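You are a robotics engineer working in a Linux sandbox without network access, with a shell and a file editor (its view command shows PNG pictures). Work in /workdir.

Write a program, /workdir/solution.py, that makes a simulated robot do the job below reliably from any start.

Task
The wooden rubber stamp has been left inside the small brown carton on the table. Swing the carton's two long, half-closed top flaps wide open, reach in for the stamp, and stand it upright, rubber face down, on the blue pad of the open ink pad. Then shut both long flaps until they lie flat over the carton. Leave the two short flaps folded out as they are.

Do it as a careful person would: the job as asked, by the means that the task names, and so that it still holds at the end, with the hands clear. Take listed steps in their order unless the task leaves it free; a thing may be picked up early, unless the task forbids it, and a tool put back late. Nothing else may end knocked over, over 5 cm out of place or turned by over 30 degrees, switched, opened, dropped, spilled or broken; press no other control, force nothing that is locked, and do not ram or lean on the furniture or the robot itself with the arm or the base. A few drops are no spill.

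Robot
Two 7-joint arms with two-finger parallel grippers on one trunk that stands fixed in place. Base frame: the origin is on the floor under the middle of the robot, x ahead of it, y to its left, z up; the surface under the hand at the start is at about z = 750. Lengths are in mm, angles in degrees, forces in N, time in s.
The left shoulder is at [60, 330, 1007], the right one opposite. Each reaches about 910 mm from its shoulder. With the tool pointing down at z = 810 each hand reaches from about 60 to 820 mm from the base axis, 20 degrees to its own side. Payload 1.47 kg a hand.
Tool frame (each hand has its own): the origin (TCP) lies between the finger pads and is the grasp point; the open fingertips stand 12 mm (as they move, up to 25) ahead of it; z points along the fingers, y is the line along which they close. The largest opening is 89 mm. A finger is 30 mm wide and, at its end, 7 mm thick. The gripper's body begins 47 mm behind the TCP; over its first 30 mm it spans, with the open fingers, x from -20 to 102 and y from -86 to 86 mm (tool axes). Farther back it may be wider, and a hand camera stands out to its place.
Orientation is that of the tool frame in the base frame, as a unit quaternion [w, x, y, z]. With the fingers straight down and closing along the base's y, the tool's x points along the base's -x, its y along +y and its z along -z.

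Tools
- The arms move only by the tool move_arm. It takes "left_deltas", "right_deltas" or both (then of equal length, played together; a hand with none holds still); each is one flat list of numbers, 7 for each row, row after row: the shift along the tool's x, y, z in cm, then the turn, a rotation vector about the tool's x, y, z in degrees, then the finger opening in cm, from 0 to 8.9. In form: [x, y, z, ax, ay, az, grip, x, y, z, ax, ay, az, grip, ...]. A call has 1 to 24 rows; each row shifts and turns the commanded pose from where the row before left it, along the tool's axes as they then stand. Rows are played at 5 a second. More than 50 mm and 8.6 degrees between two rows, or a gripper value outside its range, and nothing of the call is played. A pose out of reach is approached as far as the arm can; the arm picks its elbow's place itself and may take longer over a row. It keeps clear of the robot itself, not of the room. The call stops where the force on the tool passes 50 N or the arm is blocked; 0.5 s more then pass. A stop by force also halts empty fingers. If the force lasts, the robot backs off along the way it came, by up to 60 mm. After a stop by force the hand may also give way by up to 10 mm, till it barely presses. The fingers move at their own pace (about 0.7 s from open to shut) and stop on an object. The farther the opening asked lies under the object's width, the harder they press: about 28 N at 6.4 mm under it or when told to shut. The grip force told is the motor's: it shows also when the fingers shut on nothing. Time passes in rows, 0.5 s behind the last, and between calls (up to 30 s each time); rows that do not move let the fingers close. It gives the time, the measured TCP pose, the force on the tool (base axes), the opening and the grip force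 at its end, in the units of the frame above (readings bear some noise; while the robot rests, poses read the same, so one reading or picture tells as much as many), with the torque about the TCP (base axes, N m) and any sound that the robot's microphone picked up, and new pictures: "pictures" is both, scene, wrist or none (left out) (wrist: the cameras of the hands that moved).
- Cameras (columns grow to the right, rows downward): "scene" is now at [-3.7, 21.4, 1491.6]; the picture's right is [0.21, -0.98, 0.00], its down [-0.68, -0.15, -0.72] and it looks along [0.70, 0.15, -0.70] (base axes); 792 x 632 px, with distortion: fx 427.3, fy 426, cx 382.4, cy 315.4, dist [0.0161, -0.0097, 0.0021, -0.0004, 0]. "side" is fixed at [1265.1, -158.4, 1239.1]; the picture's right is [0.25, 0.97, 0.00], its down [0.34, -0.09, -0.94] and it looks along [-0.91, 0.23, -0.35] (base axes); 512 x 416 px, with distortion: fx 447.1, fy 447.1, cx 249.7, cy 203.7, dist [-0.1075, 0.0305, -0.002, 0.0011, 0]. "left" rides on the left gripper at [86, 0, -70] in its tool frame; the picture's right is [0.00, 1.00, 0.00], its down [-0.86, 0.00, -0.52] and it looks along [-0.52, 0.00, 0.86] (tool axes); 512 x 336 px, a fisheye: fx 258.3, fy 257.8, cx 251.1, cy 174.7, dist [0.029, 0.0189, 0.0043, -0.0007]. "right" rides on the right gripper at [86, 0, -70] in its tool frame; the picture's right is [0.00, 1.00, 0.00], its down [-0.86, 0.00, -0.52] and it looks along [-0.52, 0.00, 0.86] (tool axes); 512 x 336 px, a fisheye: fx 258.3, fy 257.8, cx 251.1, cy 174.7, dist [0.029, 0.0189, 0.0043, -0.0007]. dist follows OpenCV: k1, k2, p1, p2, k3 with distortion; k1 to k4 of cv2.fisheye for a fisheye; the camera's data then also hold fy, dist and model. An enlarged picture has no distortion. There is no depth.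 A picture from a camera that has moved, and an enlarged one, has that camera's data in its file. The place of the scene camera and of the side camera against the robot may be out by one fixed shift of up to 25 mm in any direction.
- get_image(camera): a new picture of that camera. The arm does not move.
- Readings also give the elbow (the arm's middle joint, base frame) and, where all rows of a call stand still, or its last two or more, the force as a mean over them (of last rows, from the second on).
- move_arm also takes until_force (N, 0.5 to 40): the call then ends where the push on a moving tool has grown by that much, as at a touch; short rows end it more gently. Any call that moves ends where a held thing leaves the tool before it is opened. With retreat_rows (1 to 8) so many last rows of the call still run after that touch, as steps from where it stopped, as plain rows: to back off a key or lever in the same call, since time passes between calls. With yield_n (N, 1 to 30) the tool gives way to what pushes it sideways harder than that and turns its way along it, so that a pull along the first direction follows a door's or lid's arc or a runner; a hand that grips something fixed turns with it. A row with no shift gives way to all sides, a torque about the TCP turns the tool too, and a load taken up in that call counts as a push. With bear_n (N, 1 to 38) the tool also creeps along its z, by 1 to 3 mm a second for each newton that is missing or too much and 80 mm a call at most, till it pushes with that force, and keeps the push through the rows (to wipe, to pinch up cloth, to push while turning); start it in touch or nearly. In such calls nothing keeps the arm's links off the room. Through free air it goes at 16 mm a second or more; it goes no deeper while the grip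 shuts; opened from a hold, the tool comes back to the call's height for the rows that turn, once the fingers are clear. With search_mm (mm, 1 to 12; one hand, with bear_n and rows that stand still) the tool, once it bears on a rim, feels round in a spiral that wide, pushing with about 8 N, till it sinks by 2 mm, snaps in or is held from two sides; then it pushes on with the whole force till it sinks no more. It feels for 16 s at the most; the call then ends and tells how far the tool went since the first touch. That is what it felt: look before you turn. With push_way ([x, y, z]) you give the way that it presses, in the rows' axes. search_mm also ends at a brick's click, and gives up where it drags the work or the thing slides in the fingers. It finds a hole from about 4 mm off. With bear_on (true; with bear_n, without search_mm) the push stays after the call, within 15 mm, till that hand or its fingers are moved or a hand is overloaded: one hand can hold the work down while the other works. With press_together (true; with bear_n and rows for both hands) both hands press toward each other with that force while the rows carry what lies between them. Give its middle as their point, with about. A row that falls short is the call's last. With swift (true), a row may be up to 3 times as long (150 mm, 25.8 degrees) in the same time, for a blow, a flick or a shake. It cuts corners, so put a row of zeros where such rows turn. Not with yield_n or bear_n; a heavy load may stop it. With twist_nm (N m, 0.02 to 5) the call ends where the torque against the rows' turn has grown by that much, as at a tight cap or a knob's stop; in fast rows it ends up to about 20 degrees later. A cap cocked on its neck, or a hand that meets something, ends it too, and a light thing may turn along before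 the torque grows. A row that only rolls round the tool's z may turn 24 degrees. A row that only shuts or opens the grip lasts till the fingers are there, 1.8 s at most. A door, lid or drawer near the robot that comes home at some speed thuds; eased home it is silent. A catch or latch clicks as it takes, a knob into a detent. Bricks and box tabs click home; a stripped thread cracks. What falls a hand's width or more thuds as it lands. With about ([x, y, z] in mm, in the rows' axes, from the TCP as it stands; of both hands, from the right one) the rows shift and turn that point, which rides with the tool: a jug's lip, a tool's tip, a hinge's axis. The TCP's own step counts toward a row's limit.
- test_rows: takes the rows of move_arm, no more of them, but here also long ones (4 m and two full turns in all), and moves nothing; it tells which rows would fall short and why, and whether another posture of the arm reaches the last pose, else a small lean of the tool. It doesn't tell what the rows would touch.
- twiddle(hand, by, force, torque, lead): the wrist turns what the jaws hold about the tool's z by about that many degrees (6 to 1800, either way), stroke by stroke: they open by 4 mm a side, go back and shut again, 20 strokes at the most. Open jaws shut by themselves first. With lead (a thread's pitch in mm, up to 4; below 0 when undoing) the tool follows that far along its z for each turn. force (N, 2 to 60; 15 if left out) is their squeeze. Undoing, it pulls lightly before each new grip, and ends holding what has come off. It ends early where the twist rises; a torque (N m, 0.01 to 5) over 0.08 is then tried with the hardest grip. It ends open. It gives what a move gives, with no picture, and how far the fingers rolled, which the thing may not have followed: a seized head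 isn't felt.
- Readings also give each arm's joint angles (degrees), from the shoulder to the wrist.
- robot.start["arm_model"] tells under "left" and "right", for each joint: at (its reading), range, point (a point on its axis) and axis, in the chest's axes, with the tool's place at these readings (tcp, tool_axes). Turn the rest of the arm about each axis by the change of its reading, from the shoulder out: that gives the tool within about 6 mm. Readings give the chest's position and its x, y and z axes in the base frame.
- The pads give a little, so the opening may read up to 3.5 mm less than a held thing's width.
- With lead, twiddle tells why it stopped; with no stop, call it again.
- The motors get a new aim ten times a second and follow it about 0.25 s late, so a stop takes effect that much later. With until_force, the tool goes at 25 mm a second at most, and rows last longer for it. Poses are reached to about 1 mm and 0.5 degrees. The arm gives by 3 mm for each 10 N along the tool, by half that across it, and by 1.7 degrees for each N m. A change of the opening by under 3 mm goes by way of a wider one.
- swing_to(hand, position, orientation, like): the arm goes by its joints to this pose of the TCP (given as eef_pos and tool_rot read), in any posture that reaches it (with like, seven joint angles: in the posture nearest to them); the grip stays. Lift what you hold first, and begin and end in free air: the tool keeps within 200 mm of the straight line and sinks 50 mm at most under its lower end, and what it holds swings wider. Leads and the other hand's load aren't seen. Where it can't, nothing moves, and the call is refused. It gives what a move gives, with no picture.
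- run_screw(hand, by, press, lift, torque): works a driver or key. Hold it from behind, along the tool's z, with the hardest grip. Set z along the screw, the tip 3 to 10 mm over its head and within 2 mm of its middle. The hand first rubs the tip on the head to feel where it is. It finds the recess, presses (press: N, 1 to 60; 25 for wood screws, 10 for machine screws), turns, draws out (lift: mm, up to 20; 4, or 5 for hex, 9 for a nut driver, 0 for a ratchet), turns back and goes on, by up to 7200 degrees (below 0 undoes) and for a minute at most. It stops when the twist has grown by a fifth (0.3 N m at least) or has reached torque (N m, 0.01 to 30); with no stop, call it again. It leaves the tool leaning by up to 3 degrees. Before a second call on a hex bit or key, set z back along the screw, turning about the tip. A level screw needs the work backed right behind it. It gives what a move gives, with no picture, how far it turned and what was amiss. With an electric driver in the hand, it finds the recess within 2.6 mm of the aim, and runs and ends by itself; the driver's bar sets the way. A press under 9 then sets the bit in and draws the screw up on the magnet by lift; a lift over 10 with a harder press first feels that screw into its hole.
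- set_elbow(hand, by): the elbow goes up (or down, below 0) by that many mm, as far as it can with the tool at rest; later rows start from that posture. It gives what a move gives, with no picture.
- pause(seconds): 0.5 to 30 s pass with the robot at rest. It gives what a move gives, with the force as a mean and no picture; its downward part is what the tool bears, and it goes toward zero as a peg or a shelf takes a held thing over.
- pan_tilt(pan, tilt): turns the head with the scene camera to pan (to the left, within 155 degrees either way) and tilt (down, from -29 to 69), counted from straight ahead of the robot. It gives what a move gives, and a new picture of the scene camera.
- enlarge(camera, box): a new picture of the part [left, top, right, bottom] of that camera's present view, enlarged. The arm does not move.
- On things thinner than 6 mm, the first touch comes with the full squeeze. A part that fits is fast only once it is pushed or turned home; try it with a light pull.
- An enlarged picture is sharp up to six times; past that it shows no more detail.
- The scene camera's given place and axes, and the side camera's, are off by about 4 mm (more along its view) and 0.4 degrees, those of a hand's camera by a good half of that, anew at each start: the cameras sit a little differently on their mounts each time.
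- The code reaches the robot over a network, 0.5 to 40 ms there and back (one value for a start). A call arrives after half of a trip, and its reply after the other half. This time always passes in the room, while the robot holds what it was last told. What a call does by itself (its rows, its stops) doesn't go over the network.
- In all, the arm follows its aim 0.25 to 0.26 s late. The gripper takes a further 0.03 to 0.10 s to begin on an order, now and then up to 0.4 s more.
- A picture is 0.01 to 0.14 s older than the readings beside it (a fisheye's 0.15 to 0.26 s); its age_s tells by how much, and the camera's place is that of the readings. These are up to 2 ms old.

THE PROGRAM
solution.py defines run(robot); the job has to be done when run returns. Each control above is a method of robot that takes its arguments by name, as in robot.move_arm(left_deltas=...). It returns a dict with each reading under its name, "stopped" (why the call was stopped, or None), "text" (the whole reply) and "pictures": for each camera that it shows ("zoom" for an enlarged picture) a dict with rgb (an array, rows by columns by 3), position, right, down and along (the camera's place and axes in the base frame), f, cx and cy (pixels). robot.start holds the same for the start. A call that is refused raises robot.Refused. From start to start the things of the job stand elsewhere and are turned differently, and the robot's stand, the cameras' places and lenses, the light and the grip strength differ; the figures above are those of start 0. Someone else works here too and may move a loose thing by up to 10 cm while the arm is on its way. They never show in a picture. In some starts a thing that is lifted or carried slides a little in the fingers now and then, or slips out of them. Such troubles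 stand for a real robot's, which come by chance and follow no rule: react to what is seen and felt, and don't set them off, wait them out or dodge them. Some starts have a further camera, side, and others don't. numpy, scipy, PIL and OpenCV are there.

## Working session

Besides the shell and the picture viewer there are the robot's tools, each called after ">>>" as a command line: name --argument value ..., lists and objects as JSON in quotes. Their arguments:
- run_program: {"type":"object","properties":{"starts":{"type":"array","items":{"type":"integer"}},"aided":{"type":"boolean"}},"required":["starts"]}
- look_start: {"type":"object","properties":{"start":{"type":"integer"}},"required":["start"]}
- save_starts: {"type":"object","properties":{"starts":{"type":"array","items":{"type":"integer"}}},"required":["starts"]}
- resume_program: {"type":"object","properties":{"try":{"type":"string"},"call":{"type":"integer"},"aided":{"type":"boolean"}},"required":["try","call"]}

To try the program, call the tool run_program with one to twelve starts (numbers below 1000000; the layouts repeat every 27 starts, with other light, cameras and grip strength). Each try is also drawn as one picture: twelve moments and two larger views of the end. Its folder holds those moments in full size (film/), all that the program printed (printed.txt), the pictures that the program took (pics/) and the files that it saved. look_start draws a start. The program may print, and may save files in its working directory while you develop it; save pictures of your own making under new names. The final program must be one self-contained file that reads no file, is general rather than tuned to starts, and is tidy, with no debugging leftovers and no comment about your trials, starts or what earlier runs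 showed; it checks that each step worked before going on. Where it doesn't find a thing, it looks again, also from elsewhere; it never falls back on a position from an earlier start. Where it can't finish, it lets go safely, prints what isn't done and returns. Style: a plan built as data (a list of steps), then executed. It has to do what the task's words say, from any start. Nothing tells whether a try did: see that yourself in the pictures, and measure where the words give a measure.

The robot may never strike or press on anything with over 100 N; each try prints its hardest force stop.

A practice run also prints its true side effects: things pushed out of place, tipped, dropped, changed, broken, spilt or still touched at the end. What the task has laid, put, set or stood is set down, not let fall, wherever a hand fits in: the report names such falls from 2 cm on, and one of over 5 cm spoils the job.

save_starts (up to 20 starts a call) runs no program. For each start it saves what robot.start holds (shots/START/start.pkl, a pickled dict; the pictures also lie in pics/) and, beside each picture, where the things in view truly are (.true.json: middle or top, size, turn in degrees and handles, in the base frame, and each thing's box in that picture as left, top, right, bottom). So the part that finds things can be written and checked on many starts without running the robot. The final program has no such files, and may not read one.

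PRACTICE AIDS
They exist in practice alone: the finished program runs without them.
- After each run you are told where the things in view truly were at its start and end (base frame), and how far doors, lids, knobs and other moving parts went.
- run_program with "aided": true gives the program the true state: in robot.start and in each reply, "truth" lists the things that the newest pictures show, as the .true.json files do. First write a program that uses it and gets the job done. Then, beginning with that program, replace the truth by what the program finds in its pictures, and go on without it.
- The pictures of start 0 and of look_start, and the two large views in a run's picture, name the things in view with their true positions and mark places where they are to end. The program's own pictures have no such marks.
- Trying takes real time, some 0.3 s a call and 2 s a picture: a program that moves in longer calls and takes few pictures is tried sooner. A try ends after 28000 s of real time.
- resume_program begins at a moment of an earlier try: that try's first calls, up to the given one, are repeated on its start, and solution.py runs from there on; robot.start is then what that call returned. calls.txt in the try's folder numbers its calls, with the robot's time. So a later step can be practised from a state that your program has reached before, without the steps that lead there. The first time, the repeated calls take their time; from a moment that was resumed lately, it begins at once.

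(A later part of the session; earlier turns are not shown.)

```bash
cd /workdir && ls -la . dev dev/src runs && cat dev/src/1_shapes.py
```

```text
.:
total 36
drwxr-xr-x  7 agent agent 4096 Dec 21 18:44 .
drwxr-xr-x 22 root  root  4096 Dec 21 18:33 ..
drwxr-xr-x  3 agent agent 4096 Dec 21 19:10 dev
drwxr-xr-x  2 agent agent 4096 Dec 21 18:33 pics
drwxr-xr-x 12 agent agent 4096 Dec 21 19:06 runs
drwxr-xr-x 39 agent agent 4096 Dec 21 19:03 shots
-rw-r--r--  1 agent agent 6035 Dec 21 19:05 solution.py
drwxr-xr-x  3 agent agent 4096 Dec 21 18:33 start0

dev:
total 16224
drwxr-xr-x 3 agent agent    4096 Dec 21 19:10 .
drwxr-xr-x 7 agent agent    4096 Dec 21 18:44 ..
-rw-r--r-- 1 agent agent    1481 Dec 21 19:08 col.py
-rw-r--r-- 1 agent agent    1000 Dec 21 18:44 e1.py
-rw-r--r-- 1 agent agent    1595 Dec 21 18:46 e2.py
-rw-r--r-- 1 agent agent    1648 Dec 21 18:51 e3.py
-rw-r--r-- 1 agent agent    1878 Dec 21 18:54 e4.py
-rw-r--r-- 1 agent agent    2072 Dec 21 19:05 e5.py
-rw-r--r-- 1 agent agent    3963 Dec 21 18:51 explib.py
-rw-r--r-- 1 agent agent    1327 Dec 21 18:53 geo.py
-rw-r--r-- 1 agent agent     822 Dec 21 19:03 kin.py
-rw-r--r-- 1 agent agent 4398901 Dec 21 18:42 m0.png
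-rw-r--r-- 1 agent agent 4385443 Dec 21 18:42 m1.png
-rw-r--r-- 1 agent agent 4379182 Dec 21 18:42 m2.png
-rw-r--r-- 1 agent agent     441 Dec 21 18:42 mont.py
drwxr-xr-x 2 agent agent    4096 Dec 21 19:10 src
-rw-r--r-- 1 agent agent     532 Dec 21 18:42 summ.py
-rw-r--r-- 1 agent agent 2617332 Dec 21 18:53 t.png
-rw-r--r-- 1 agent agent  762622 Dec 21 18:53 t2.png
-rw-r--r-- 1 agent agent     704 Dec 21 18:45 tile.py

dev/src:
total 40
drwxr-xr-x 2 agent agent  4096 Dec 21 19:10 .
drwxr-xr-x 3 agent agent  4096 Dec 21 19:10 ..
-rw-r--r-- 1 agent agent  8920 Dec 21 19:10 1_shapes.py
-rw-r--r-- 1 agent agent 10844 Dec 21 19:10 3_planning.py
-rw-r--r-- 1 agent agent  6749 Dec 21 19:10 4_robot.py

runs:
total 48
drwxr-xr-x 12 agent agent 4096 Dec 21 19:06 .
drwxr-xr-x  7 agent agent 4096 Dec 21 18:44 ..
drwxr-xr-x  4 agent agent 4096 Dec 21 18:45 003_start16
drwxr-xr-x  4 agent agent 4096 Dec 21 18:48 004_start1
drwxr-xr-x  4 agent agent 4096 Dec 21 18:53 005_start1
drwxr-xr-x  4 agent agent 4096 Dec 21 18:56 006_start0
drwxr-xr-x  4 agent agent 4096 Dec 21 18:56 006_start11
drwxr-xr-x  4 agent agent 4096 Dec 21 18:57 006_start2
drwxr-xr-x  4 agent agent 4096 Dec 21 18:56 006_start4
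drwxr-xr-x  4 agent agent 4096 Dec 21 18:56 006_start5
drwxr-xr-x  4 agent agent 4096 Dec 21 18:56 006_start8
drwxr-xr-x  4 agent agent 4096 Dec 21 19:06 008_start8
"""Open the carton, stand its rubber stamp on the ink pad, and shut the carton again.

Lengths are in mm and angles in degrees. A pose is a 4 x 4 matrix in the base frame. A box is
the 4 x 4 matrix that maps the cube [-1, 1]^3 onto it. The plan is the list PLAN at the end.
"""
from dataclasses import dataclass, replace
from functools import cached_property, partial
from itertools import product
from typing import Callable

import cv2
import numpy as np
from scipy import ndimage
from scipy.spatial.transform import Rotation


class Snag(Exception):
    """An attempt went wrong in a way that a fresh look and another attempt may mend."""


# ---------------------------------------------------------------------------------------------
# Geometry

UP = np.array([0.0, 0.0, 1.0])
CORNERS = np.array(list(product((-1.0, 1.0), repeat=3)))
NO_BOXES = np.zeros((0, 4, 4))


def spin(axis, angle):
    """The poses that are turned by the given angles about a coordinate axis."""
    angle = np.radians(np.asarray(angle, float))
    i, j = {"x": (1, 2), "y": (2, 0), "z": (0, 1)}[axis]
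    poses = np.tile(np.eye(4), angle.shape + (1, 1))
    poses[..., i, i] = poses[..., j, j] = np.cos(angle)
    poses[..., j, i] = np.sin(angle)
    poses[..., i, j] = -np.sin(angle)
    return poses


def shift(x, y, z):
    """The poses that are shifted by the given lengths."""
    offset = np.stack(np.broadcast_arrays(x, y, z), -1)
    poses = np.tile(np.eye(4), offset.shape[:-1] + (1, 1))
    poses[..., :3, 3] = offset
    return poses


def place_of(poses):
    return poses[..., :3, 3]


def moved(poses, offset):
    """The poses shifted along the base axes."""
    return shift(*np.moveaxis(np.asarray(offset, float), -1, 0)) @ poses


def carry(poses, points):
    """The points (n, 3), given in each of the poses' own axes, in the base frame."""
    return points @ np.swapaxes(poses[..., :3, :3], -1, -2) + poses[..., None, :3, 3]


def unit(vectors):
    return vectors / np.maximum(np.linalg.norm(vectors, axis=-1, keepdims=True), 1e-9)


def heading_of(vectors):
    return np.degrees(np.arctan2(vectors[..., 1], vectors[..., 0]))


def wrap(angle, period=360.0):
    return (angle + period / 2) % period - period / 2


def difference(a, b):
    """The shift (base axes) and the turn (a's axes) that lead from pose a to pose b."""
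    turn = Rotation.from_matrix(a[:3, :3].T @ b[:3, :3]).as_rotvec(degrees=True)
    return place_of(b) - place_of(a), turn


def subdivide(path, stride, twist):
    """The poses along a path, after its first, no more than stride and twist apart."""
    poses = []
    for a, b in zip(path, path[1:]):
        offset, turn = difference(a, b)
        count = max(1, int(np.ceil(max(np.linalg.norm(offset) / stride,
                                       np.linalg.norm(turn) / twist))))
        for share in np.arange(1, count + 1) / count:
            pose = moved(a, offset * share)
            pose[:3, :3] = a[:3, :3] @ Rotation.from_rotvec(turn * share, degrees=True).as_matrix()
            poses.append(pose)
    return np.array(poses)


def box(xs, ys, zs):
    """The box with these limits along the three axes."""
    limits = np.array([xs, ys, zs], float)
    return shift(*limits.mean(1)) @ np.diag([*np.ptp(limits, axis=1) / 2, 1.0])


def separation(a, b):
    """How far apart two equally long lists of boxes are at least; negative where they overlap."""
    edges_a, edges_b = np.swapaxes(a[:, :3, :3], 1, 2), np.swapaxes(b[:, :3, :3], 1, 2)
    crossed = np.cross(unit(edges_a)[:, :, None], unit(edges_b)[:, None]).reshape(-1, 9, 3)
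    crossed = np.where(np.linalg.norm(crossed, axis=-1, keepdims=True) < 1e-3, UP, crossed)
    axes = unit(np.concatenate([edges_a, edges_b, crossed], 1))
    between = np.abs(axes @ (place_of(a) - place_of(b))[..., None])[..., 0]
    spans = np.abs(axes @ a[:, :3, :3]).sum(-1) + np.abs(axes @ b[:, :3, :3]).sum(-1)
    return (between - spans).max(1)


# ---------------------------------------------------------------------------------------------
# The shapes of the things and of the hand

TABLE = 750.0
LEFT, RIGHT = 1, -1
HANDS = {LEFT: "left", RIGHT: "right"}

CARTON_LENGTH, CARTON_WIDTH, CARTON_HEIGHT, CARD = 250.0, 180.0, 130.0, 4.0
FLAP_DEPTH, SHORT_FLAP_DEPTH, FLAP_LIMIT = 88.0, 80.0, 170.0
RIM = TABLE + CARTON_HEIGHT
LONG_FLAP = box((-CARTON_LENGTH / 2, CARTON_LENGTH / 2), (-FLAP_DEPTH, 0), (0, CARD))
FLAP_INDEX = {LEFT: -2, RIGHT: -1}

# The stamp's own axes: the origin in the middle of the rubber face, x along it, z up the handle.
STAMP_BLOCK = box((-31, 31), (-15, 15), (3, 19))
STAMP_FACE = box((-28, 28), (-12.5, 12.5), (0, 3))
KNOB_HEIGHT, KNOB_RADIUS = 56.0, 16.0
STAMP_BOXES = np.array([STAMP_BLOCK, STAMP_FACE, box((-14, 14), (-14, 14), (19, 71))])
POSTURES = {
    "upright": np.eye(4),
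    "on its side": shift(0, 0, 15.3) @ spin("x", 89),
    "on its end": shift(0, 0, 35.8) @ spin("y", 112),
}

# The ink pad's own axes: the origin in the middle of the blue top, x along it.
PAD_HALF = np.array([48.0, 29.0])
PAD_TOP = TABLE + 14.0
PAD_CASE = box((-55, 55), (-36, 36), (TABLE - PAD_TOP, 0))


def hinge_frame(side):
    """A long flap's hinge in the carton's axes, with x along it and y pointing outward."""
    return spin("z", 90 - 90 * side) @ shift(0, CARTON_WIDTH / 2, CARTON_HEIGHT)


def carton_body():
    """The floor, the walls and the folded-out short flaps in the carton's axes."""
    u, v = CARTON_LENGTH / 2, CARTON_WIDTH / 2
    long_wall = box((-u, u), (v - CARD, v), (0, CARTON_HEIGHT))
    short_wall = box((u - CARD, u), (-v, v), (0, CARTON_HEIGHT - 5))
    short_flap = (shift(u, 0, CARTON_HEIGHT - 5) @ spin("y", FLAP_LIMIT)
                  @ box((-SHORT_FLAP_DEPTH, 0), (CARD - v, v - CARD), (0, CARD)))
    half = np.array([long_wall, short_wall, short_flap])
    return np.array([box((-u, u), (-v, v), (0, CARD)), *half, *spin("z", 180) @ half])


CARTON_BODY = carton_body()


def carton_boxes(values):
    """The boxes of cartons given as rows of x, y, yaw and the left and right flap's angle."""
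    x, y, yaw, left, right = np.moveaxis(np.asarray(values, float), -1, 0)
    frame = (shift(x, y, TABLE) @ spin("z", yaw))[..., None, :, :]
    flaps = np.stack([hinge_frame(side) @ spin("x", -angle) @ LONG_FLAP
                      for side, angle in ((LEFT, left), (RIGHT, right))], -3)
    return np.concatenate([frame @ CARTON_BODY, frame @ flaps], -3)


@dataclass(frozen=True)
class Carton:
    """Where the carton stands, and how far its long flaps are open (0 is shut)."""
    x: float
    y: float
    yaw: float
    left: float
    right: float

    @property
    def values(self):
        return np.array([self.x, self.y, self.yaw, self.left, self.right])

    @property
    def frame(self):
        return shift(self.x, self.y, TABLE) @ spin("z", self.yaw)

    @property
    def boxes(self):
        return carton_boxes(self.values)

    def angle(self, side):
        return getattr(self, HANDS[side])

    def with_angle(self, side, angle):
        return replace(self, **{HANDS[side]: angle})

    def flap_frame(self, side, angle):
        """Axes in which the flap lies along -y from its hinge, with z out of its outer face."""
        return self.frame @ hinge_frame(side) @ spin("x", -angle)

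    def covers(self, points, margin=0.0):
        """Which points lie over the carton's floor, widened by the margin."""
        local = carry(np.linalg.inv(self.frame), points)
        return (np.abs(local[..., :2]) < np.array([CARTON_LENGTH, CARTON_WIDTH]) / 2 + margin).all(-1)


WIDEST = 89.0
FINGER_BOXES = 4


def hand_boxes(opening):
    """The hand in the tool's axes: pads and fingers first, then linkage, body, camera, wrist."""
    def at_opening(values):
        return np.interp(opening, (0, 35, 55, WIDEST), values)

    inner, tip = opening / 2, at_opening((25, 25, 22.5, 12))
    knuckle_y, knuckle_z = at_opening((52, 68, 76, 87)), at_opening((-38, -47, -54, -68))
    halves = [box((-16, 16), (inner, inner + 7), (tip - 41, tip)),
              box((-11, 11), (inner + 6, inner + 14), (tip - 41, tip - 10)),
              box((-14, 14), (inner, (inner + 16 + knuckle_y) / 2), (-60, tip - 42)),
              box((-8, 8), (inner, knuckle_y), (-95, (tip - 46 + knuckle_z) / 2))]
    return np.array([*(spin("z", turn) @ half for half in halves for turn in (0, 180)),
                     box((-23, 30), (-53, 53), (-85, -47)),
                     box((-39, 39), (-53, 53), (-160, -85)),
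                     box((-57, -33), (-14, 14), (-121, -82)),
                     box((30, 85), (-7, 7), (-130, -88)),
                     box((72, 111), (-15, 15), (-101, -66)),
                     box((-48, 48), (-48, 48), (-295, -160))])


def tool_turn(heading, tilt):
    """The tool leaning from straight down toward a heading; above 0 the camera is on top."""
    return spin("z", heading) @ spin("y", -np.asarray(tilt, float)) @ spin("x", 180)
```

```bash
cd /workdir && cat dev/src/3_planning.py
```

```text
# ---------------------------------------------------------------------------------------------
# Planning: where the hand has room, and how to push a flap and hold the stamp

SHOULDER = np.array([60.0, 330.0, 1007.0])
WRIST_BEHIND, WRIST_ASIDE, LONGEST_REACH, SHORTEST_REACH = 247.0, 76.0, 632.0, 215.0
AMPLE = 25.0
GRASP_OPENING = 52.0


@dataclass(frozen=True)
class Room:
    """What the hand must keep off: modelled boxes, and the heights of all else on the table."""
    boxes: np.ndarray
    heights: HeightMap

    def clearance(self, tools, parts):
        """The free space, up to AMPLE, round the parts (boxes in tool axes) at each tool pose."""
        placed = tools[:, None] @ parts
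        corners = carry(placed, CORNERS)
        free = (corners[..., 2] - self.heights.at(corners)).min((1, 2)).clip(None, AMPLE)
        low, high = corners.min(2), corners.max(2)
        for obstacle in self.boxes:
            bounds = carry(obstacle, CORNERS)
            near = ((low < bounds.max(0) + AMPLE) & (high > bounds.min(0) - AMPLE)).all(-1)
            pose, part = np.nonzero(near & (free > 0)[:, None])
            others = np.broadcast_to(obstacle, (len(pose), 4, 4))
            np.minimum.at(free, pose, separation(placed[pose, part], others))
        return free


def crowding(clearance, least=3.0):
    """The cost of having only so much free space."""
    return np.where(clearance < least, np.inf, ((18 - clearance).clip(0) / 8) ** 2)


def strain(side, tools):
    """The cost to an arm of taking these tool poses; infinite where they are out of reach."""
    along = tools[..., :3, 2]
    arm = place_of(tools) - WRIST_BEHIND * along - SHOULDER * (1, side, 1)
    ahead = (arm * along).sum(-1)
    aside = np.linalg.norm(arm - ahead[..., None] * along, axis=-1) - WRIST_ASIDE
    reach = np.hypot(ahead, aside)
    askew = wrap(heading_of(tools[..., :3, 0] + along) - heading_of(arm))
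    cost = ((reach - 570).clip(0) / 30) ** 2 + ((330 - reach).clip(0) / 70) ** 2 + (askew / 75) ** 2
    return np.where((reach > LONGEST_REACH) | (reach < SHORTEST_REACH), np.inf, cost)


@dataclass(frozen=True)
class Push:
    """A way to swing a flap with shut fingers: from hover, through entry, along the arc."""
    cost: float
    side: int
    hover: np.ndarray
    entry: np.ndarray
    arc: np.ndarray


def finger_points():
    """Points along the edges of the shut fingers, in the tool's axes."""
    edges = [(x, y, z) for x, y in product((-1, 1), repeat=2) for z in np.linspace(-1, 1, 30)]
    return carry(hand_boxes(0)[:FINGER_BOXES], np.array(edges)).reshape(-1, 3)


def touching(carton, flap, angle, turn, station, opening):
    """The tool pose, with the given turn, at which the fingers touch a flap near its free edge."""
    frame = carton.flap_frame(flap, angle)
    points = carry(turn, finger_points()) @ frame[:3, :3]
    overlap = np.interp(angle, (42, 90), (15, 28)) if opening else 26.0
    innermost = points[:, 1].max()
    depth = points[points[:, 1] > innermost - overlap, 2]
    local = (station * flap, overlap - FLAP_DEPTH - innermost,
             -depth.max() if opening else CARD - depth.min())
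    return moved(turn, carry(frame, np.array([local]))[0])


def plan_push(carton, flap, goal, room):
    """The best way to swing a flap to the goal angle; the room must not hold that flap."""
    start = carton.angle(flap)
    opening = goal > start
    if opening:
        stances = [(0, 35), (0, 25), (0, 45), (25, 35), (-25, 35), (60 * flap, 55), (90 * flap, 55)]
        stations = (-10, -55)
    else:
        stances = [(-heading * flap, tilt) for tilt in (55, 62) for heading in (60, 45, 75, 90)]
        stations = (-15, -60, 30, 70)
    angles = np.linspace(start, goal, 2 + int(abs(goal - start) / 12))
    parts, pushes = hand_boxes(0), []
    for (rank, stance), (place, station) in product(enumerate(stances), enumerate(stations)):
        turn = tool_turn(carton.yaw + stance[0], stance[1])
        arc = np.array([touching(carton, flap, angle, turn, station, opening) for angle in angles])
        length, along = carton.frame[:3, 0], turn[:3, 2]
        across = unit(np.cross(length, along))
        outward = carton.flap_frame(flap, start)[:3, 2]
        entry = moved(arc[0], 9 * across * np.sign(across @ outward) * (-1 if opening else 1))
        hover = moved(entry, -70 * along)
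        tools = np.concatenate([subdivide([hover, entry], 20, 90), arc[angles > 15]])
        flaps = carton.flap_frame(flap, angles) @ LONG_FLAP
        behind = (arc[:, None] @ parts[FINGER_BOXES:]).reshape(-1, 4, 4)
        off_flap = separation(behind, np.repeat(flaps, len(parts) - FINGER_BOXES, 0)).min()
        cost = (0.3 * rank + 0.3 * place + crowding(room.clearance(tools, parts).min())
                + (0 if off_flap > 0 else np.inf))
        pushes += [Push(cost + strain(side, tools).max() + (side != flap), side, hover, entry, arc)
                   for side in HANDS]
    best = min(pushes, key=lambda push: push.cost)
    if not np.isfinite(best.cost):
        raise Snag(f"no hand has room to swing the {HANDS[flap]} flap")
    return best


# The ways to hold the knob, in the stamp's axes: the fingers always close square to the handle.
HOLDS = np.array([tool_turn(heading, tilt) for heading in range(0, 360, 10)
                  for tilt in (-75, -60, -45, -30, -15, 0, 15, 30, 40, 50, 60, 70)])


def knob_of(stamp):
    return place_of(stamp @ shift(0, 0, KNOB_HEIGHT))


def holds_on(stamp):
    """The tool poses of all holds on a resting stamp, raised where the pads would touch ground."""
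    tools = stamp @ shift(0, 0, KNOB_HEIGHT) @ HOLDS @ shift(0, 0, -6)
    ground = carry(stamp @ STAMP_BOXES[:2], CORNERS)[..., 2].min()
    pads = carry(tools[:, None] @ hand_boxes(2 * KNOB_RADIUS)[:2], CORNERS)
    lift = (ground + 3.5 - pads[..., 2].min((1, 2))).clip(0, 13)
    return moved(tools, lift[:, None] * UP)


def ways_out(tools):
    """For each tool pose two ways off a stamp, of three poses each: straight up, or back first."""
    back = -unit(tools[:, :3, 2] * (1, 1, 0))
    up = np.broadcast_to(UP, back.shape)
    offsets = np.array([[45 * up, 100 * up, 150 * up],
                        [50 * back + 15 * up, 105 * back + 18 * up, 110 * back + 90 * up]])
    return moved(tools[:, None, None], np.moveaxis(offsets, 2, 0))


def rate_holds(stamps, tools, room):
    """For tool poses at resting stamps: each hand's cost, and which way out suits each pose."""
    stamps = np.broadcast_to(stamps, tools.shape)
    tilt = np.degrees(np.arccos((-tools[:, 2, 2]).clip(-1, 1)))
    camera_below = (-tools[:, 2, 0]).clip(0)
    cost = ((tilt - 28) / 30) ** 2 + 3 * camera_below + (4 * tools[:, 2, 1]) ** 2
    ways = ways_out(tools)
    strains = {side: np.maximum(strain(side, tools)[:, None], strain(side, ways[:, :, -1]))
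               for side in HANDS}
    worth = np.flatnonzero((tilt < 75) & np.isfinite(np.minimum(*strains.values())).any(1))
    parts = hand_boxes(GRASP_OPENING)
    free = np.zeros((len(tools), 2))
    free[worth] = room.clearance(tools[worth], parts)[:, None]
    for way, step in product(range(2), range(3)):
        worth = np.flatnonzero(free[:, way] > 0)
        passing = ways[worth, way, step]
        carried = moved(stamps[worth], place_of(passing) - place_of(tools[worth]))
        free[worth, way] = np.min([free[worth, way], room.clearance(passing, parts),
                                   room.clearance(carried, STAMP_BOXES) + 6], 0)
    totals = {side: cost[:, None] + crowding(free) + strains[side] + (0, 1) for side in HANDS}
    return ({side: total.min(1) for side, total in totals.items()},
            {side: total.argmin(1) for side, total in totals.items()})


def hold_costs(stamp, room):
    """The cost of every hold on a resting stamp, with one row for each hand."""
    return np.array(list(rate_holds(stamp, holds_on(stamp), room)[0].values()))


def pad_stands(pad):
    """The stamp's possible poses on the pad, and the cost of each for being askew."""
    askew = np.array([0, 10, -10, 18, -18] * 2)
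    return pad @ spin("z", askew + np.repeat([0, 180], 5)), (askew / 10) ** 2


class Route:
    """The places to put the stamp next: on the pad, or on a free spot to take a new hold there."""
    REGRIP = 9.0

    def __init__(self, pad, spot, room):
        self.room, self.spot = room, spot
        self.stands, self.askew = pad_stands(pad)

    @cached_property
    def finishing(self):
        """The cost of each hold for standing the stamp on the pad."""
        return np.min([hold_costs(stand, self.room) + askew
                       for stand, askew in zip(self.stands, self.askew)], 0)

    @cached_property
    def rests(self):
        """The poses on the free spot, what each costs from there on, and its holds' costs."""
        turns = shift(*self.spot, TABLE) @ spin("z", np.arange(0, 360, 30))
        poses = np.concatenate([turns @ POSTURES[name] for name in ("upright", "on its side")])
        holds = np.array([hold_costs(pose, self.room) for pose in poses])
        onward = self.REGRIP + (holds + self.finishing).min((1, 2))
        twice = (holds[:, None] + holds[None]).min((2, 3)) + onward + self.REGRIP
        return poses, np.minimum(onward, twice.min(1)), holds

    def take(self, stamp):
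        """The hand, the tool pose and the way out with which to pick the stamp up."""
        tools = holds_on(stamp)
        costs, ways = rate_holds(stamp, tools, self.room)
        picking = np.array(list(costs.values()))
        total = picking + self.finishing
        if total.min() > picking.min() + self.REGRIP and self.spot is not None:
            _, onward, holds = self.rests
            total = np.minimum(total, picking + (holds + onward[:, None, None]).min(0))
        if not np.isfinite(total.min()):
            raise Snag("no hand has room to take the stamp to the pad")
        row, hold = np.unravel_index(total.argmin(), total.shape)
        side = list(HANDS)[row]
        return side, tools[hold], ways_out(tools[[hold]])[0, ways[side][hold]]

    def put(self, side, held):
        """The stamp's pose, the tool pose and the way in for a stamp held so in the tool's axes."""
        def best_of(stamps, onward):
            tools = stamps @ np.linalg.inv(held)
            costs, ways = rate_holds(stamps, tools, self.room)
            k = (costs[side] + onward).argmin()
            return costs[side][k] + onward[k], stamps[k], tools[k], ways_out(tools)[k, ways[side][k]]

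        options = [best_of(self.stands, self.askew)]
        if options[0][0] > self.REGRIP and self.spot is not None:
            options.append(best_of(*self.rests[:2]))
        cost, *best = min(options, key=lambda option: option[0])
        if not np.isfinite(cost):
            raise Snag("there is no room to put the stamp down as it is held")
        return best
```

```bash
cd /workdir && cat dev/src/4_robot.py; cat dev/explib.py; cat dev/col.py; cat dev/tile.py
```

```text
# ---------------------------------------------------------------------------------------------
# The robot

MOST_ROWS = 24
EASY_JOINTS = (20, -40, -8, 138, -7, 50)
EASY_WRIST = np.array([370.0, 300.0, 1320.0])
LOOKING_DOWN = 31.0


class Arms:
    """Moves the hands to poses in the base frame and keeps their latest readings."""

    def __init__(self, robot):
        self.robot, self.readings = robot, robot.start
        self.aims = {side: self.pose(side) for side in HANDS}
        self.openings = {side: WIDEST for side in HANDS}

    def pose(self, side):
        w, x, y, z = self.readings[f"{HANDS[side]}_tool_rot"]
        pose = shift(*self.readings[f"{HANDS[side]}_eef_pos"])
        pose[:3, :3] = Rotation.from_quat([x, y, z, w]).as_matrix()
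        return pose

    def width(self, side):
        return self.readings[f"{HANDS[side]}_gripper_width"]

    def boxes(self):
        """Both hands as they stand."""
        return np.concatenate([self.pose(side) @ hand_boxes(self.width(side)) for side in HANDS])

    def _rows(self, side, poses):
        rows = []
        for a, b in zip(poses, poses[1:]):
            offset, turn = difference(a, b)
            rows += [*offset @ a[:3, :3] / 10, *turn, self.openings[side] / 10]
        return {f"{HANDS[side]}_deltas": [float(value) for value in rows]}

    def reaches(self, side, path):
        """Whether the arm can follow the path from its present posture."""
        picks = np.unique(np.linspace(0, len(path) - 1, MOST_ROWS).round().astype(int))
        rows = self._rows(side, [self.aims[side], *np.array(path)[picks]])
        return "short" not in self.robot.test_rows(**rows)["text"]

    def follow(self, side, path, stride=40.0, **options):
        """Moves along the path and settles. Returns why the hand stopped early, or None."""
        poses = subdivide([self.aims[side], *path, path[-1]], stride, min(8.0, stride / 2))
        for first in range(0, len(poses), MOST_ROWS):
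            part = [self.aims[side], *poses[first:first + MOST_ROWS]]
            self.readings = self.robot.move_arm(**self._rows(side, part), pictures="none", **options)
            offset, turn = map(np.linalg.norm, difference(part[-1], self.pose(side)))
            trouble = self.readings["stopped"]
            if not trouble and (offset > 6 or turn > 3):
                trouble = "the hand fell short of its aim"
            self.aims[side] = self.pose(side) if trouble else part[-1]
            if trouble:
                return trouble
        return None

    def move(self, side, path, stride=40.0, **options):
        trouble = self.follow(side, path, stride, **options)
        if trouble:
            raise Snag(trouble)

    def grip(self, side, opening):
        """Opens or shuts the fingers where the hand stands."""
        if opening != self.openings[side]:
            self.openings[side] = opening
            self.follow(side, [self.aims[side]])

    def swing(self, side, turn, roll=0.0):
        """Brings the arm into an easy posture high over the table, with the tool so turned."""
        x, y, z, w = Rotation.from_matrix(turn[:3, :3]).as_quat()
        position = EASY_WRIST * (1, side, 1) + WRIST_BEHIND * turn[:3, 2]
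        self.readings = self.robot.swing_to(
            hand=HANDS[side], position=position.tolist(),
            orientation=[float(value) for value in (w, x, y, z)], like=[*EASY_JOINTS, roll])
        self.aims[side] = self.pose(side)
        if self.readings["stopped"]:
            raise Snag(self.readings["stopped"])

    def _crossing(self, side, target, room, parts):
        """The lowest path to the target that rises, passes over all in its way, and sinks."""
        start = self.aims[side]
        for level in np.arange(min(start[2, 3], target[2, 3]), RIM + 320, 15):
            ends = [moved(pose, max(0, level - pose[2, 3]) * UP) for pose in (start, target)]
            if room.clearance(subdivide(ends, 15, 8), parts).min() >= 18:
                return [*ends, target]
        raise Snag("there is no free way for the hand")

    def travel(self, side, target, room, load=NO_BOXES, then=()):
        """Goes through free air to the target, in a posture that can also do the path 'then'."""
        parts = np.concatenate([hand_boxes(self.width(side)), load])
        for roll in (0.0, 140.0, -140.0, None):
            path = self._crossing(side, target, room, parts)
            if self.reaches(side, [*path, *then]):
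                return self.move(side, path)
            if roll is None:
                raise Snag(f"the {HANDS[side]} arm can't reach there")
            start = self.aims[side]
            easy = moved(start, EASY_WRIST * (1, side, 1) + WRIST_BEHIND * start[:3, 2]
                         - place_of(start))
            self.follow(side, self._crossing(side, easy, room, parts))
            if self.aims[side][2, 3] < RIM + 160:
                raise Snag(f"the {HANDS[side]} arm can't rise to change its posture")
            self.swing(side, target, roll)


class Cameras:
    """Takes pictures, and works out where a hand must be for its camera to see a place."""

    def __init__(self, robot, arms):
        self.robot, self.arms = robot, arms
        self.first = {name: View(picture, arms.boxes())
                      for name, picture in robot.start["pictures"].items()}
        self.mounts = {side: np.linalg.inv(arms.pose(side)) @ self.first[name].pose
                       for side, name in HANDS.items()}

    def wide(self, name):
        return View(self.robot.get_image(camera=name)["pictures"][name], self.arms.boxes())

    def from_head(self, pan, tilt):
        return View(self.robot.pan_tilt(pan=pan, tilt=tilt)["pictures"]["scene"], self.arms.boxes())

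    def close_up(self, side, points):
        """An enlarged picture of the part of a hand camera's view that holds the points."""
        lens = self.first[HANDS[side]]
        here = self.arms.pose(side) @ self.mounts[side]
        pixels = lens.project(carry(lens.pose @ np.linalg.inv(here), points.reshape(-1, 3)))
        low = pixels.min(0).clip(0, lens.size - 60)
        high = pixels.max(0).clip(low + 60, lens.size)
        reply = self.robot.enlarge(camera=HANDS[side], box=[int(v) for v in (*low, *high)])
        return View(reply["pictures"]["zoom"], self.arms.boxes())

    def tool_for(self, side, eye, target, heading=0.0):
        """The tool pose that puts the camera at the eye, looking at the target."""
        along = unit(np.asarray(target, float) - eye)
        right = unit(np.cross(along, spin("z", heading)[:3, 0]))
        camera = shift(*eye)
        camera[:3, :3] = np.column_stack([right, np.cross(along, right), along])
        return camera @ np.linalg.inv(self.mounts[side])


import numpy as np, cv2, pickle
from scipy.spatial.transform import Rotation as Rot
np.set_printoptions(precision=1,suppress=True,linewidth=200)
DOWN=np.diag([-1.,1.,-1.])
def rz(a): return Rot.from_euler('z',a,degrees=True).as_matrix()
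def rx(a): return Rot.from_euler('x',a,degrees=True).as_matrix()
def ry(a): return Rot.from_euler('y',a,degrees=True).as_matrix()
class X:
    def __init__(s,robot):
        s.r=robot; s.last=robot.start; s.truth={}; s.note(robot.start)
        s.grip={h:min(89,robot.start[h+'_gripper_width']) for h in('left','right')}
    def note(s,d):
        if 'left_eef_pos' in d: s.last=d
        t=d.get('truth')
        if t:
            if isinstance(t,dict): t=t.get('things',t)
            for x in t: s.truth[x['name']]=x
        return d
    def pose(s,h):
        q=s.last[h+'_tool_rot']
        return np.array(s.last[h+'_eef_pos'],float),Rot.from_quat([q[1],q[2],q[3],q[0]]).as_matrix()
    def rows(s,h,way,step=45,turn=8):
        p,R=s.pose(h); out=[]
        for w in way:
            p1=np.array(w[0],float) if w[0] is not None else p
            R1=w[1] if len(w)>1 and w[1] is not None else R
            if len(w)>2 and w[2] is not None: s.grip[h]=w[2]
            v=Rot.from_matrix(R.T@R1).as_rotvec(degrees=True)
            n=max(1,int(np.ceil(max(np.linalg.norm(p1-p)/step,np.linalg.norm(v)/turn))))
            dp=(p1-p)/n; dR=Rot.from_rotvec(v/n,degrees=True).as_matrix()
            for i in range(n):
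                out.append([*(R.T@dp/10),*(v/n),s.grip[h]/10]); p=p+dp; R=R@dR
        return out
    def go(s,h,way,step=45,turn=8,pictures='none',say='',**kw):
        rows=s.rows(h,way,step,turn)
        for i in range(0,len(rows),24):
            a={h+'_deltas':[float(x) for r in rows[i:i+24] for x in r]}
            d=s.note(s.r.move_arm(**a,pictures=pictures if i+24>=len(rows) else 'none',**kw))
            if d['stopped']: break
        print(say,h,'t',d['clock'],'p',d[h+'_eef_pos'],'F',d[h+'_ft_force'],'w',d[h+'_gripper_width'],'J',np.array(d[h+'_joint angles']).round(),'stop',d['stopped'],flush=True)
        return d
    def look(s,c): return s.note(s.r.get_image(camera=c))
    def flaps(s,c='side'):
        s.look(c)
        print('   flaps',{k[13:]:v['now'] for k,v in s.truth.items() if k.endswith('flap')},s.truth.get('small carton',{}).get('centre'),s.truth['small carton back flap']['pivot'])
def ori(h,t,lean=0):
    "camera on top; heading h, tilt t from the vertical; lean about the heading"
    return rz(h)@rx(lean)@ry(-t)@np.diag([1.,-1.,-1.])
def flip(x,h,p):
    s=-1 if h=='left' else 1
    x.go(h,[(p,DOWN@rz(s*90),0),(p,DOWN@rz(s*179.9),0)])
def proj(c,P):
    P=np.atleast_2d(P)-c['position']; x=P@c['right'];y=P@c['down'];z=P@c['along']
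    m=c.get('model'); fy=c.get('fy',c['f'])
    if m=='fisheye':
        r=np.hypot(x,y)+1e-9; t=np.arctan2(r,z); k=c['dist']; td=t*(1+k[0]*t**2+k[1]*t**4+k[2]*t**6+k[3]*t**8)
        a,b=x/r*td,y/r*td
    else:
        a,b=x/z,y/z
        if m:
            k1,k2,p1,p2,k3=c['dist']; r2=a*a+b*b; g=1+k1*r2+k2*r2**2+k3*r2**3
            a,b=a*g+2*p1*a*b+p2*(r2+2*a*a),b*g+p1*(r2+2*b*b)+2*p2*a*b
    return np.stack([c['f']*a+c['cx'],fy*b+c['cy']],1)
def zoom(x,name,P,half):
    c=x.look(name)['pictures'][name]
    u=proj(c,np.array(P,float))[0]; r=half*c['f']/np.linalg.norm(np.array(P)-c['position'])
    H,W=c['rgb'].shape[:2]
    return x.r.enlarge(camera=name,box=[int(max(0,u[0]-r)),int(max(0,u[1]-r)),int(min(W,u[0]+r)),int(min(H,u[1]+r))])['pictures']['zoom']
def openflap(x,h,c):
    s=1 if h=='left' else -1
    R=ori(0,35); low=R@np.array([-15,0,25.])
    x.go(h,[((c[0]-60,c[1],1050),R,0),(np.array((c[0]-10,c[1],918))-low,R,0)],step=30)
    way=[]
    for a in (38,50,70,90,110,130,150,165,171):
        r=68; t=np.radians(a)
        tip=np.array([c[0]-10,c[1]+s*(90-r*np.cos(t)-7),880+r*np.sin(t)])
        way.append((tip-low,R,0))
    x.go(h,way,step=12)
    x.go(h,[(tip-low+[0,0,100],R,0),((420,s*300,1100),R,0)])
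import pickle,sys,cv2,numpy as np,json,glob
sys.path.insert(0,'dev')
from explib import *
np.set_printoptions(precision=2,suppress=True,linewidth=200)
def truth(s):
    T={}
    for f in glob.glob(f'shots/{s}/pics/*.true.json'):
        for t in json.load(open(f))['things']: T[t['name']+('T' if 'top' in t else '')]=t
    return T
if __name__=='__main__':
  rows={}
  for s in sorted(map(int,[p.split('/')[1] for p in glob.glob('shots/*')])):
    d=pickle.load(open(f'shots/{s}/start.pkl','rb')); T=truth(s)
    c=np.array(T['rubber stamp']['centre'])
    for n,p in d['pictures'].items():
        im=cv2.GaussianBlur(p['rgb'].astype(np.float32),(0,0),1)
        def samp(P):
            u=proj(p,np.array(P,float)).round().astype(int)
            ok=(u[:,0]>=0)&(u[:,0]<im.shape[1])&(u[:,1]>=0)&(u[:,1]<im.shape[0])
            if ok.sum()==0: return np.full(3,np.nan)
            v=np.log(im[u[ok,1],u[ok,0]]+4); v=np.median(v,0)
            return np.array([v[0]-v[1],v[2]-v[1],np.exp(v.max())])
        g=np.array([[x,y,750] for x in range(-250,0,20) for y in range(-350,300,20)])+[c[0],c[1],0]
        fl=np.array([[-165+a,b,92] for a in(-15,0,15) for b in(-50,-20,20,50)])+c
        pad=np.array([[a,b,0] for a in(-10,0,10) for b in(-10,0,10)])+T['ink padT']['top']
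        rows.setdefault(n,[]).append(np.r_[samp(g),samp(fl),samp(pad)])
  for n,r in rows.items():
    r=np.array(r); print(n,'cloth(rg,bg,v) card pad')
    print(np.nanpercentile(r,[0,10,50,90,100],axis=0))
import sys,cv2,numpy as np
def tile(ims,cols,scale=1.0):
    ims=[cv2.resize(i,None,fx=scale,fy=scale,interpolation=cv2.INTER_AREA if scale<1 else cv2.INTER_CUBIC) for i in ims]
    H=max(i.shape[0] for i in ims);W=max(i.shape[1] for i in ims)
    rows=(len(ims)+cols-1)//cols
    o=np.zeros((rows*H,cols*W,3),np.uint8)
    for k,i in enumerate(ims): o[k//cols*H:k//cols*H+i.shape[0],k%cols*W:k%cols*W+i.shape[1]]=i
    return o
if __name__=='__main__':
    out,cols,scale=sys.argv[1],int(sys.argv[2]),float(sys.argv[3])
    ims=[]
    for f in sys.argv[4:]:
        i=cv2.imread(f); cv2.putText(i,f.split('/')[-1][:-4],(4,14),0,.5,(0,255,255),1); ims.append(i)
    cv2.imwrite(out,tile(ims,cols,scale))
```

View /workdir/start0/pics/000_scene.png

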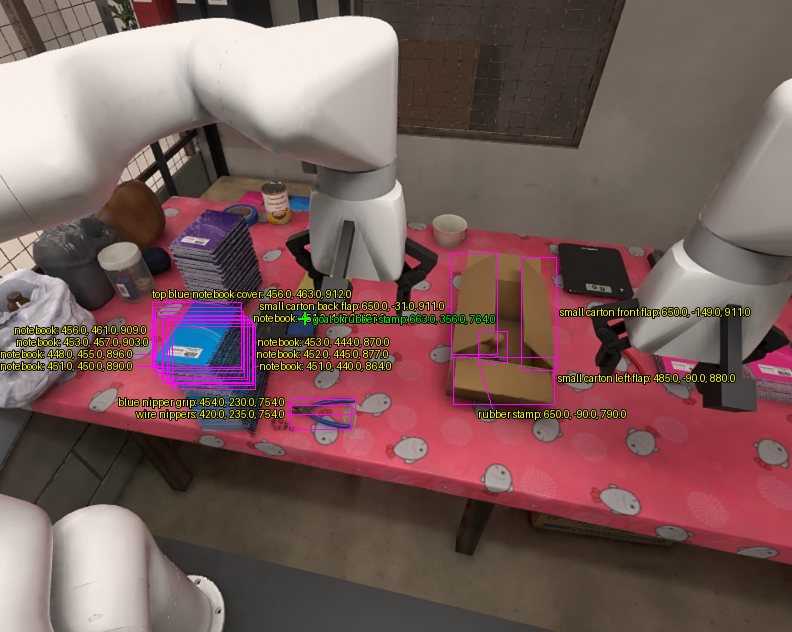

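```bash
cd /workdir && ls runs/*/ && ls runs/005_start1/pics runs/006_start0/pics runs/008_start8/pics && cat dev/e4.py dev/e5.py && cat runs/006_start0/calls.txt | head -40
```

```text
runs/003_start16/:
calls.txt
film
film.png
pics
printed.txt
solution.py

runs/004_start1/:
calls.txt
film
film.png
pics
printed.txt
solution.py

runs/005_start1/:
calls.txt
film
film.png
geo.pkl
pics
printed.txt
solution.py

runs/006_start0/:
calls.txt
film
film.png
pics
printed.txt
solution.py

runs/006_start11/:
calls.txt
film
film.png
pics
printed.txt
solution.py

runs/006_start2/:
calls.txt
film
film.png
pics
printed.txt
solution.py

runs/006_start4/:
calls.txt
film
film.png
pics
printed.txt
solution.py

runs/006_start5/:
calls.txt
film
film.png
pics
printed.txt
solution.py

runs/006_start8/:
calls.txt
film
film.png
pics
printed.txt
solution.py

runs/008_start8/:
calls.txt
film
film.png
log.txt
pics
printed.txt
solution.py
runs/005_start1/pics:
000_left.json
000_left.png
000_right.json
000_right.png
000_scene.json
000_scene.png
000_side.json
000_side.png
006_side.json
006_side.png
007_zoom.json
007_zoom.png
009_side.json
009_side.png
010_zoom.json
010_zoom.png
012_side.json
012_side.png
013_zoom.json
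013_zoom.png
016_side.json
016_side.png
017_zoom.json
017_zoom.png
019_side.json
019_side.png
020_zoom.json
020_zoom.png
023_side.json
023_side.png
024_zoom.json
024_zoom.png
035_side.json
035_side.png
036_left.json
036_left.png
038_left.json
038_left.png
039_left.json
039_left.png
039_scene.json
039_scene.png
040_left.json
040_left.png
041_left.json
041_left.png
041_scene.json
041_scene.png
042_side.json
042_side.png
043_zoom.json
043_zoom.png
044_left.json
044_left.png
044_scene.json
044_scene.png
045_side.json
045_side.png
046_zoom.json
046_zoom.png

runs/006_start0/pics:
000_left.json
000_left.png
000_right.json
000_right.png
000_scene.json
000_scene.png
000_side.json
000_side.png
015_left.json
015_left.png
017_left.json
017_left.png
020_left.json
020_left.png
022_left.json
022_left.png
024_left.json
024_left.png
027_left.json
027_left.png
029_left.json
029_left.png
031_left.json
031_left.png
034_left.json
034_left.png

runs/008_start8/pics:
000_left.json
000_left.png
000_right.json
000_right.png
000_scene.json
000_scene.png
000_side.json
000_side.png
007_zoom.json
007_zoom.png
008_zoom.json
008_zoom.png
009_zoom.json
009_zoom.png
010_left.json
010_left.png
023_scene.json
023_scene.png
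def st(x,tag,cam='left'):
    x.truth.pop('rubber stamp',None)
    d=x.look(cam); s=x.truth.get('rubber stamp'); P,R=x.pose('left')
    pad=[t for t in d['truth'] if t['name']=='ink pad' and 'top' in t]
    if pad: x.pad=pad[0]
    print('##',tag,x.last['clock'],'w',x.last['left_gripper_width'],s and (s['centre'],s['yaw'],s['tilt'],'in tool',R.T@(np.array(s['handles'][0])-P)),'pad',x.pad['top'],x.pad['yaw'],x.truth['small carton back flap']['pivot'],flush=True)
def run(robot):
    x=X(robot)
    x.pad=[t for t in robot.start['truth'] if t['name']=='ink pad' and 'top' in t][0]
    c=np.array(x.truth['small carton back flap']['pivot'])-[0,90,0]
    flip(x,'right',(400,-300,1100))
    flip(x,'left',(400,200,1100))
    openflap(x,'right',c)
    openflap(x,'left',c)
    R=ori(-10,32)
    x.go('left',[((c[0]-50,c[1],1010),R,50)]); st(x,'above')
    k=np.array(x.truth['rubber stamp']['handles'][0])
    x.go('left',[(k-R[:,2]*110,R,50)]); st(x,'near')
    k=np.array(x.truth['rubber stamp']['handles'][0])
    x.go('left',[(k-R[:,2]*110,R,50),(k-R[:,2]*6,R,50)],step=20); st(x,'at')
    yaw=x.truth['rubber stamp']['yaw']
    d=x.go('left',[(None,None,0)]); st(x,'grip')
    d=x.go('left',[(k+[-30,0,190],R,0)],step=25); st(x,'lift')
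    if d['stopped']: print(d['text'])
    turn=(x.pad['yaw']-yaw+100)%180-100
    R2=rz(turn)@R
    k=np.array(x.pad['top'])+[0,0,56]
    d=x.go('left',[(k+[0,0,180],R2,0)],step=30); st(x,'carry')
    if d['stopped']: print(d['text'])
    k=np.array(x.pad['top'])+[0,0,56]
    if k[1]-c[1]<260: 
        robot.pause(seconds=5); st(x,'wait'); return
    d=x.go('left',[(k-R2[:,2]*6+[0,0,20],R2,0)],step=30); st(x,'low')
    if d['stopped']: print(d['text'])
    d=x.go('left',[(k-R2[:,2]*6+[0,0,-8],R2,0)],step=3,until_force=3); st(x,'down')
    print(d['text'][-400:])
    x.go('left',[(None,None,55),(k-R2[:,2]*120,R2,55)]); st(x,'end')
def run(robot):
    x=X(robot); f=open('log.txt','w')
    def say(t,d):
        print('---',t,file=f); print(d['text'] if isinstance(d,dict) else d,file=f); f.flush()
    def quat(R):
        q=Rot.from_matrix(R).as_quat(); return [float(q[3]),*map(float,q[:3])]
    for h,s in(('left',1),('right',-1)):
        try:
            d=x.note(robot.swing_to(hand=h,position=[430.,s*260.,1100.],orientation=quat(ori(-s*15,30)),like=[20,-35,-5,135,-10,50,10]))
            say('swing',d)
        except robot.Refused as e: say('refused',str(e))
    rows=[0,0,30,0,0,0,5, 30,0,0,0,0,0,5, 0,0,0,0,0,170,5]
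    d=robot.test_rows(left_deltas=rows); say('test',d); say('keys',str(list(d.keys())))
    d=robot.test_rows(left_deltas=[0,0,3,0,0,0,5]); say('test',d); say('keys',str(d))
    d=robot.test_rows(left_deltas=[0,0,0,0,0,170,5]*2); say('test',d)
    d=robot.enlarge(camera='left',box=[300,20,500,150]); say('zoom',str({k:(v.shape if k=='rgb' else v) for k,v in d['pictures']['zoom'].items()}))
    d=robot.enlarge(camera='left',box=[100,20,400,320]); say('zoom',str({k:(v.shape if k=='rgb' else v) for k,v in d['pictures']['zoom'].items()}))
    d=robot.enlarge(camera='scene',box=[300,220,500,420]); say('zoom',str({k:(v.shape if k=='rgb' else v) for k,v in d['pictures']['zoom'].items()}))
    d=robot.get_image(camera='left'); say('img',str({k:(v.shape if k=='rgb' else v) for k,v in d['pictures']['left'].items()})+str(list(d)))
    # accuracy of tracking the commanded pose
    p,R=x.pose('left'); 
    for tgt in([500,100,1050],[600,100,1000],[600,200,1000],[500,200,1100],[430,260,1100]):
        dp=np.array(tgt)-p; n=int(np.ceil(np.linalg.norm(dp)/40))
        d=x.note(robot.move_arm(left_deltas=[*map(float,R.T@dp/10/n),0,0,0,5]*n,pictures='none')); p=np.array(tgt,float)
        e1=x.pose('left')[0]-p
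        d=x.note(robot.move_arm(left_deltas=[0,0,0,0,0,0,5]*2,pictures='none'))
        say('err',f"{e1} {x.pose('left')[0]-p} {Rot.from_matrix(R.T@x.pose('left')[1]).as_rotvec(degrees=True)}")
    d=x.note(robot.pan_tilt(pan=5,tilt=50)); say('pan',str(list(d)))
1 5.4 s move_arm
2 10.8 s move_arm
3 14.1 s move_arm
4 18.3 s move_arm
5 20.6 s move_arm
6 25.1 s move_arm
7 29.3 s move_arm
8 32.0 s move_arm
9 34.7 s move_arm
10 34.8 s get_image
11 36.1 s move_arm
12 36.1 s get_image
13 38.2 s move_arm
14 38.2 s get_image
15 39.2 s move_arm
16 39.2 s get_image
17 41.4 s move_arm
18 41.4 s get_image
19 45.0 s move_arm
20 45.0 s get_image
21 46.9 s move_arm
22 47.0 s get_image
23 49.6 s move_arm
24 49.6 s get_image
25 51.2 s move_arm
26 51.2 s get_image
```

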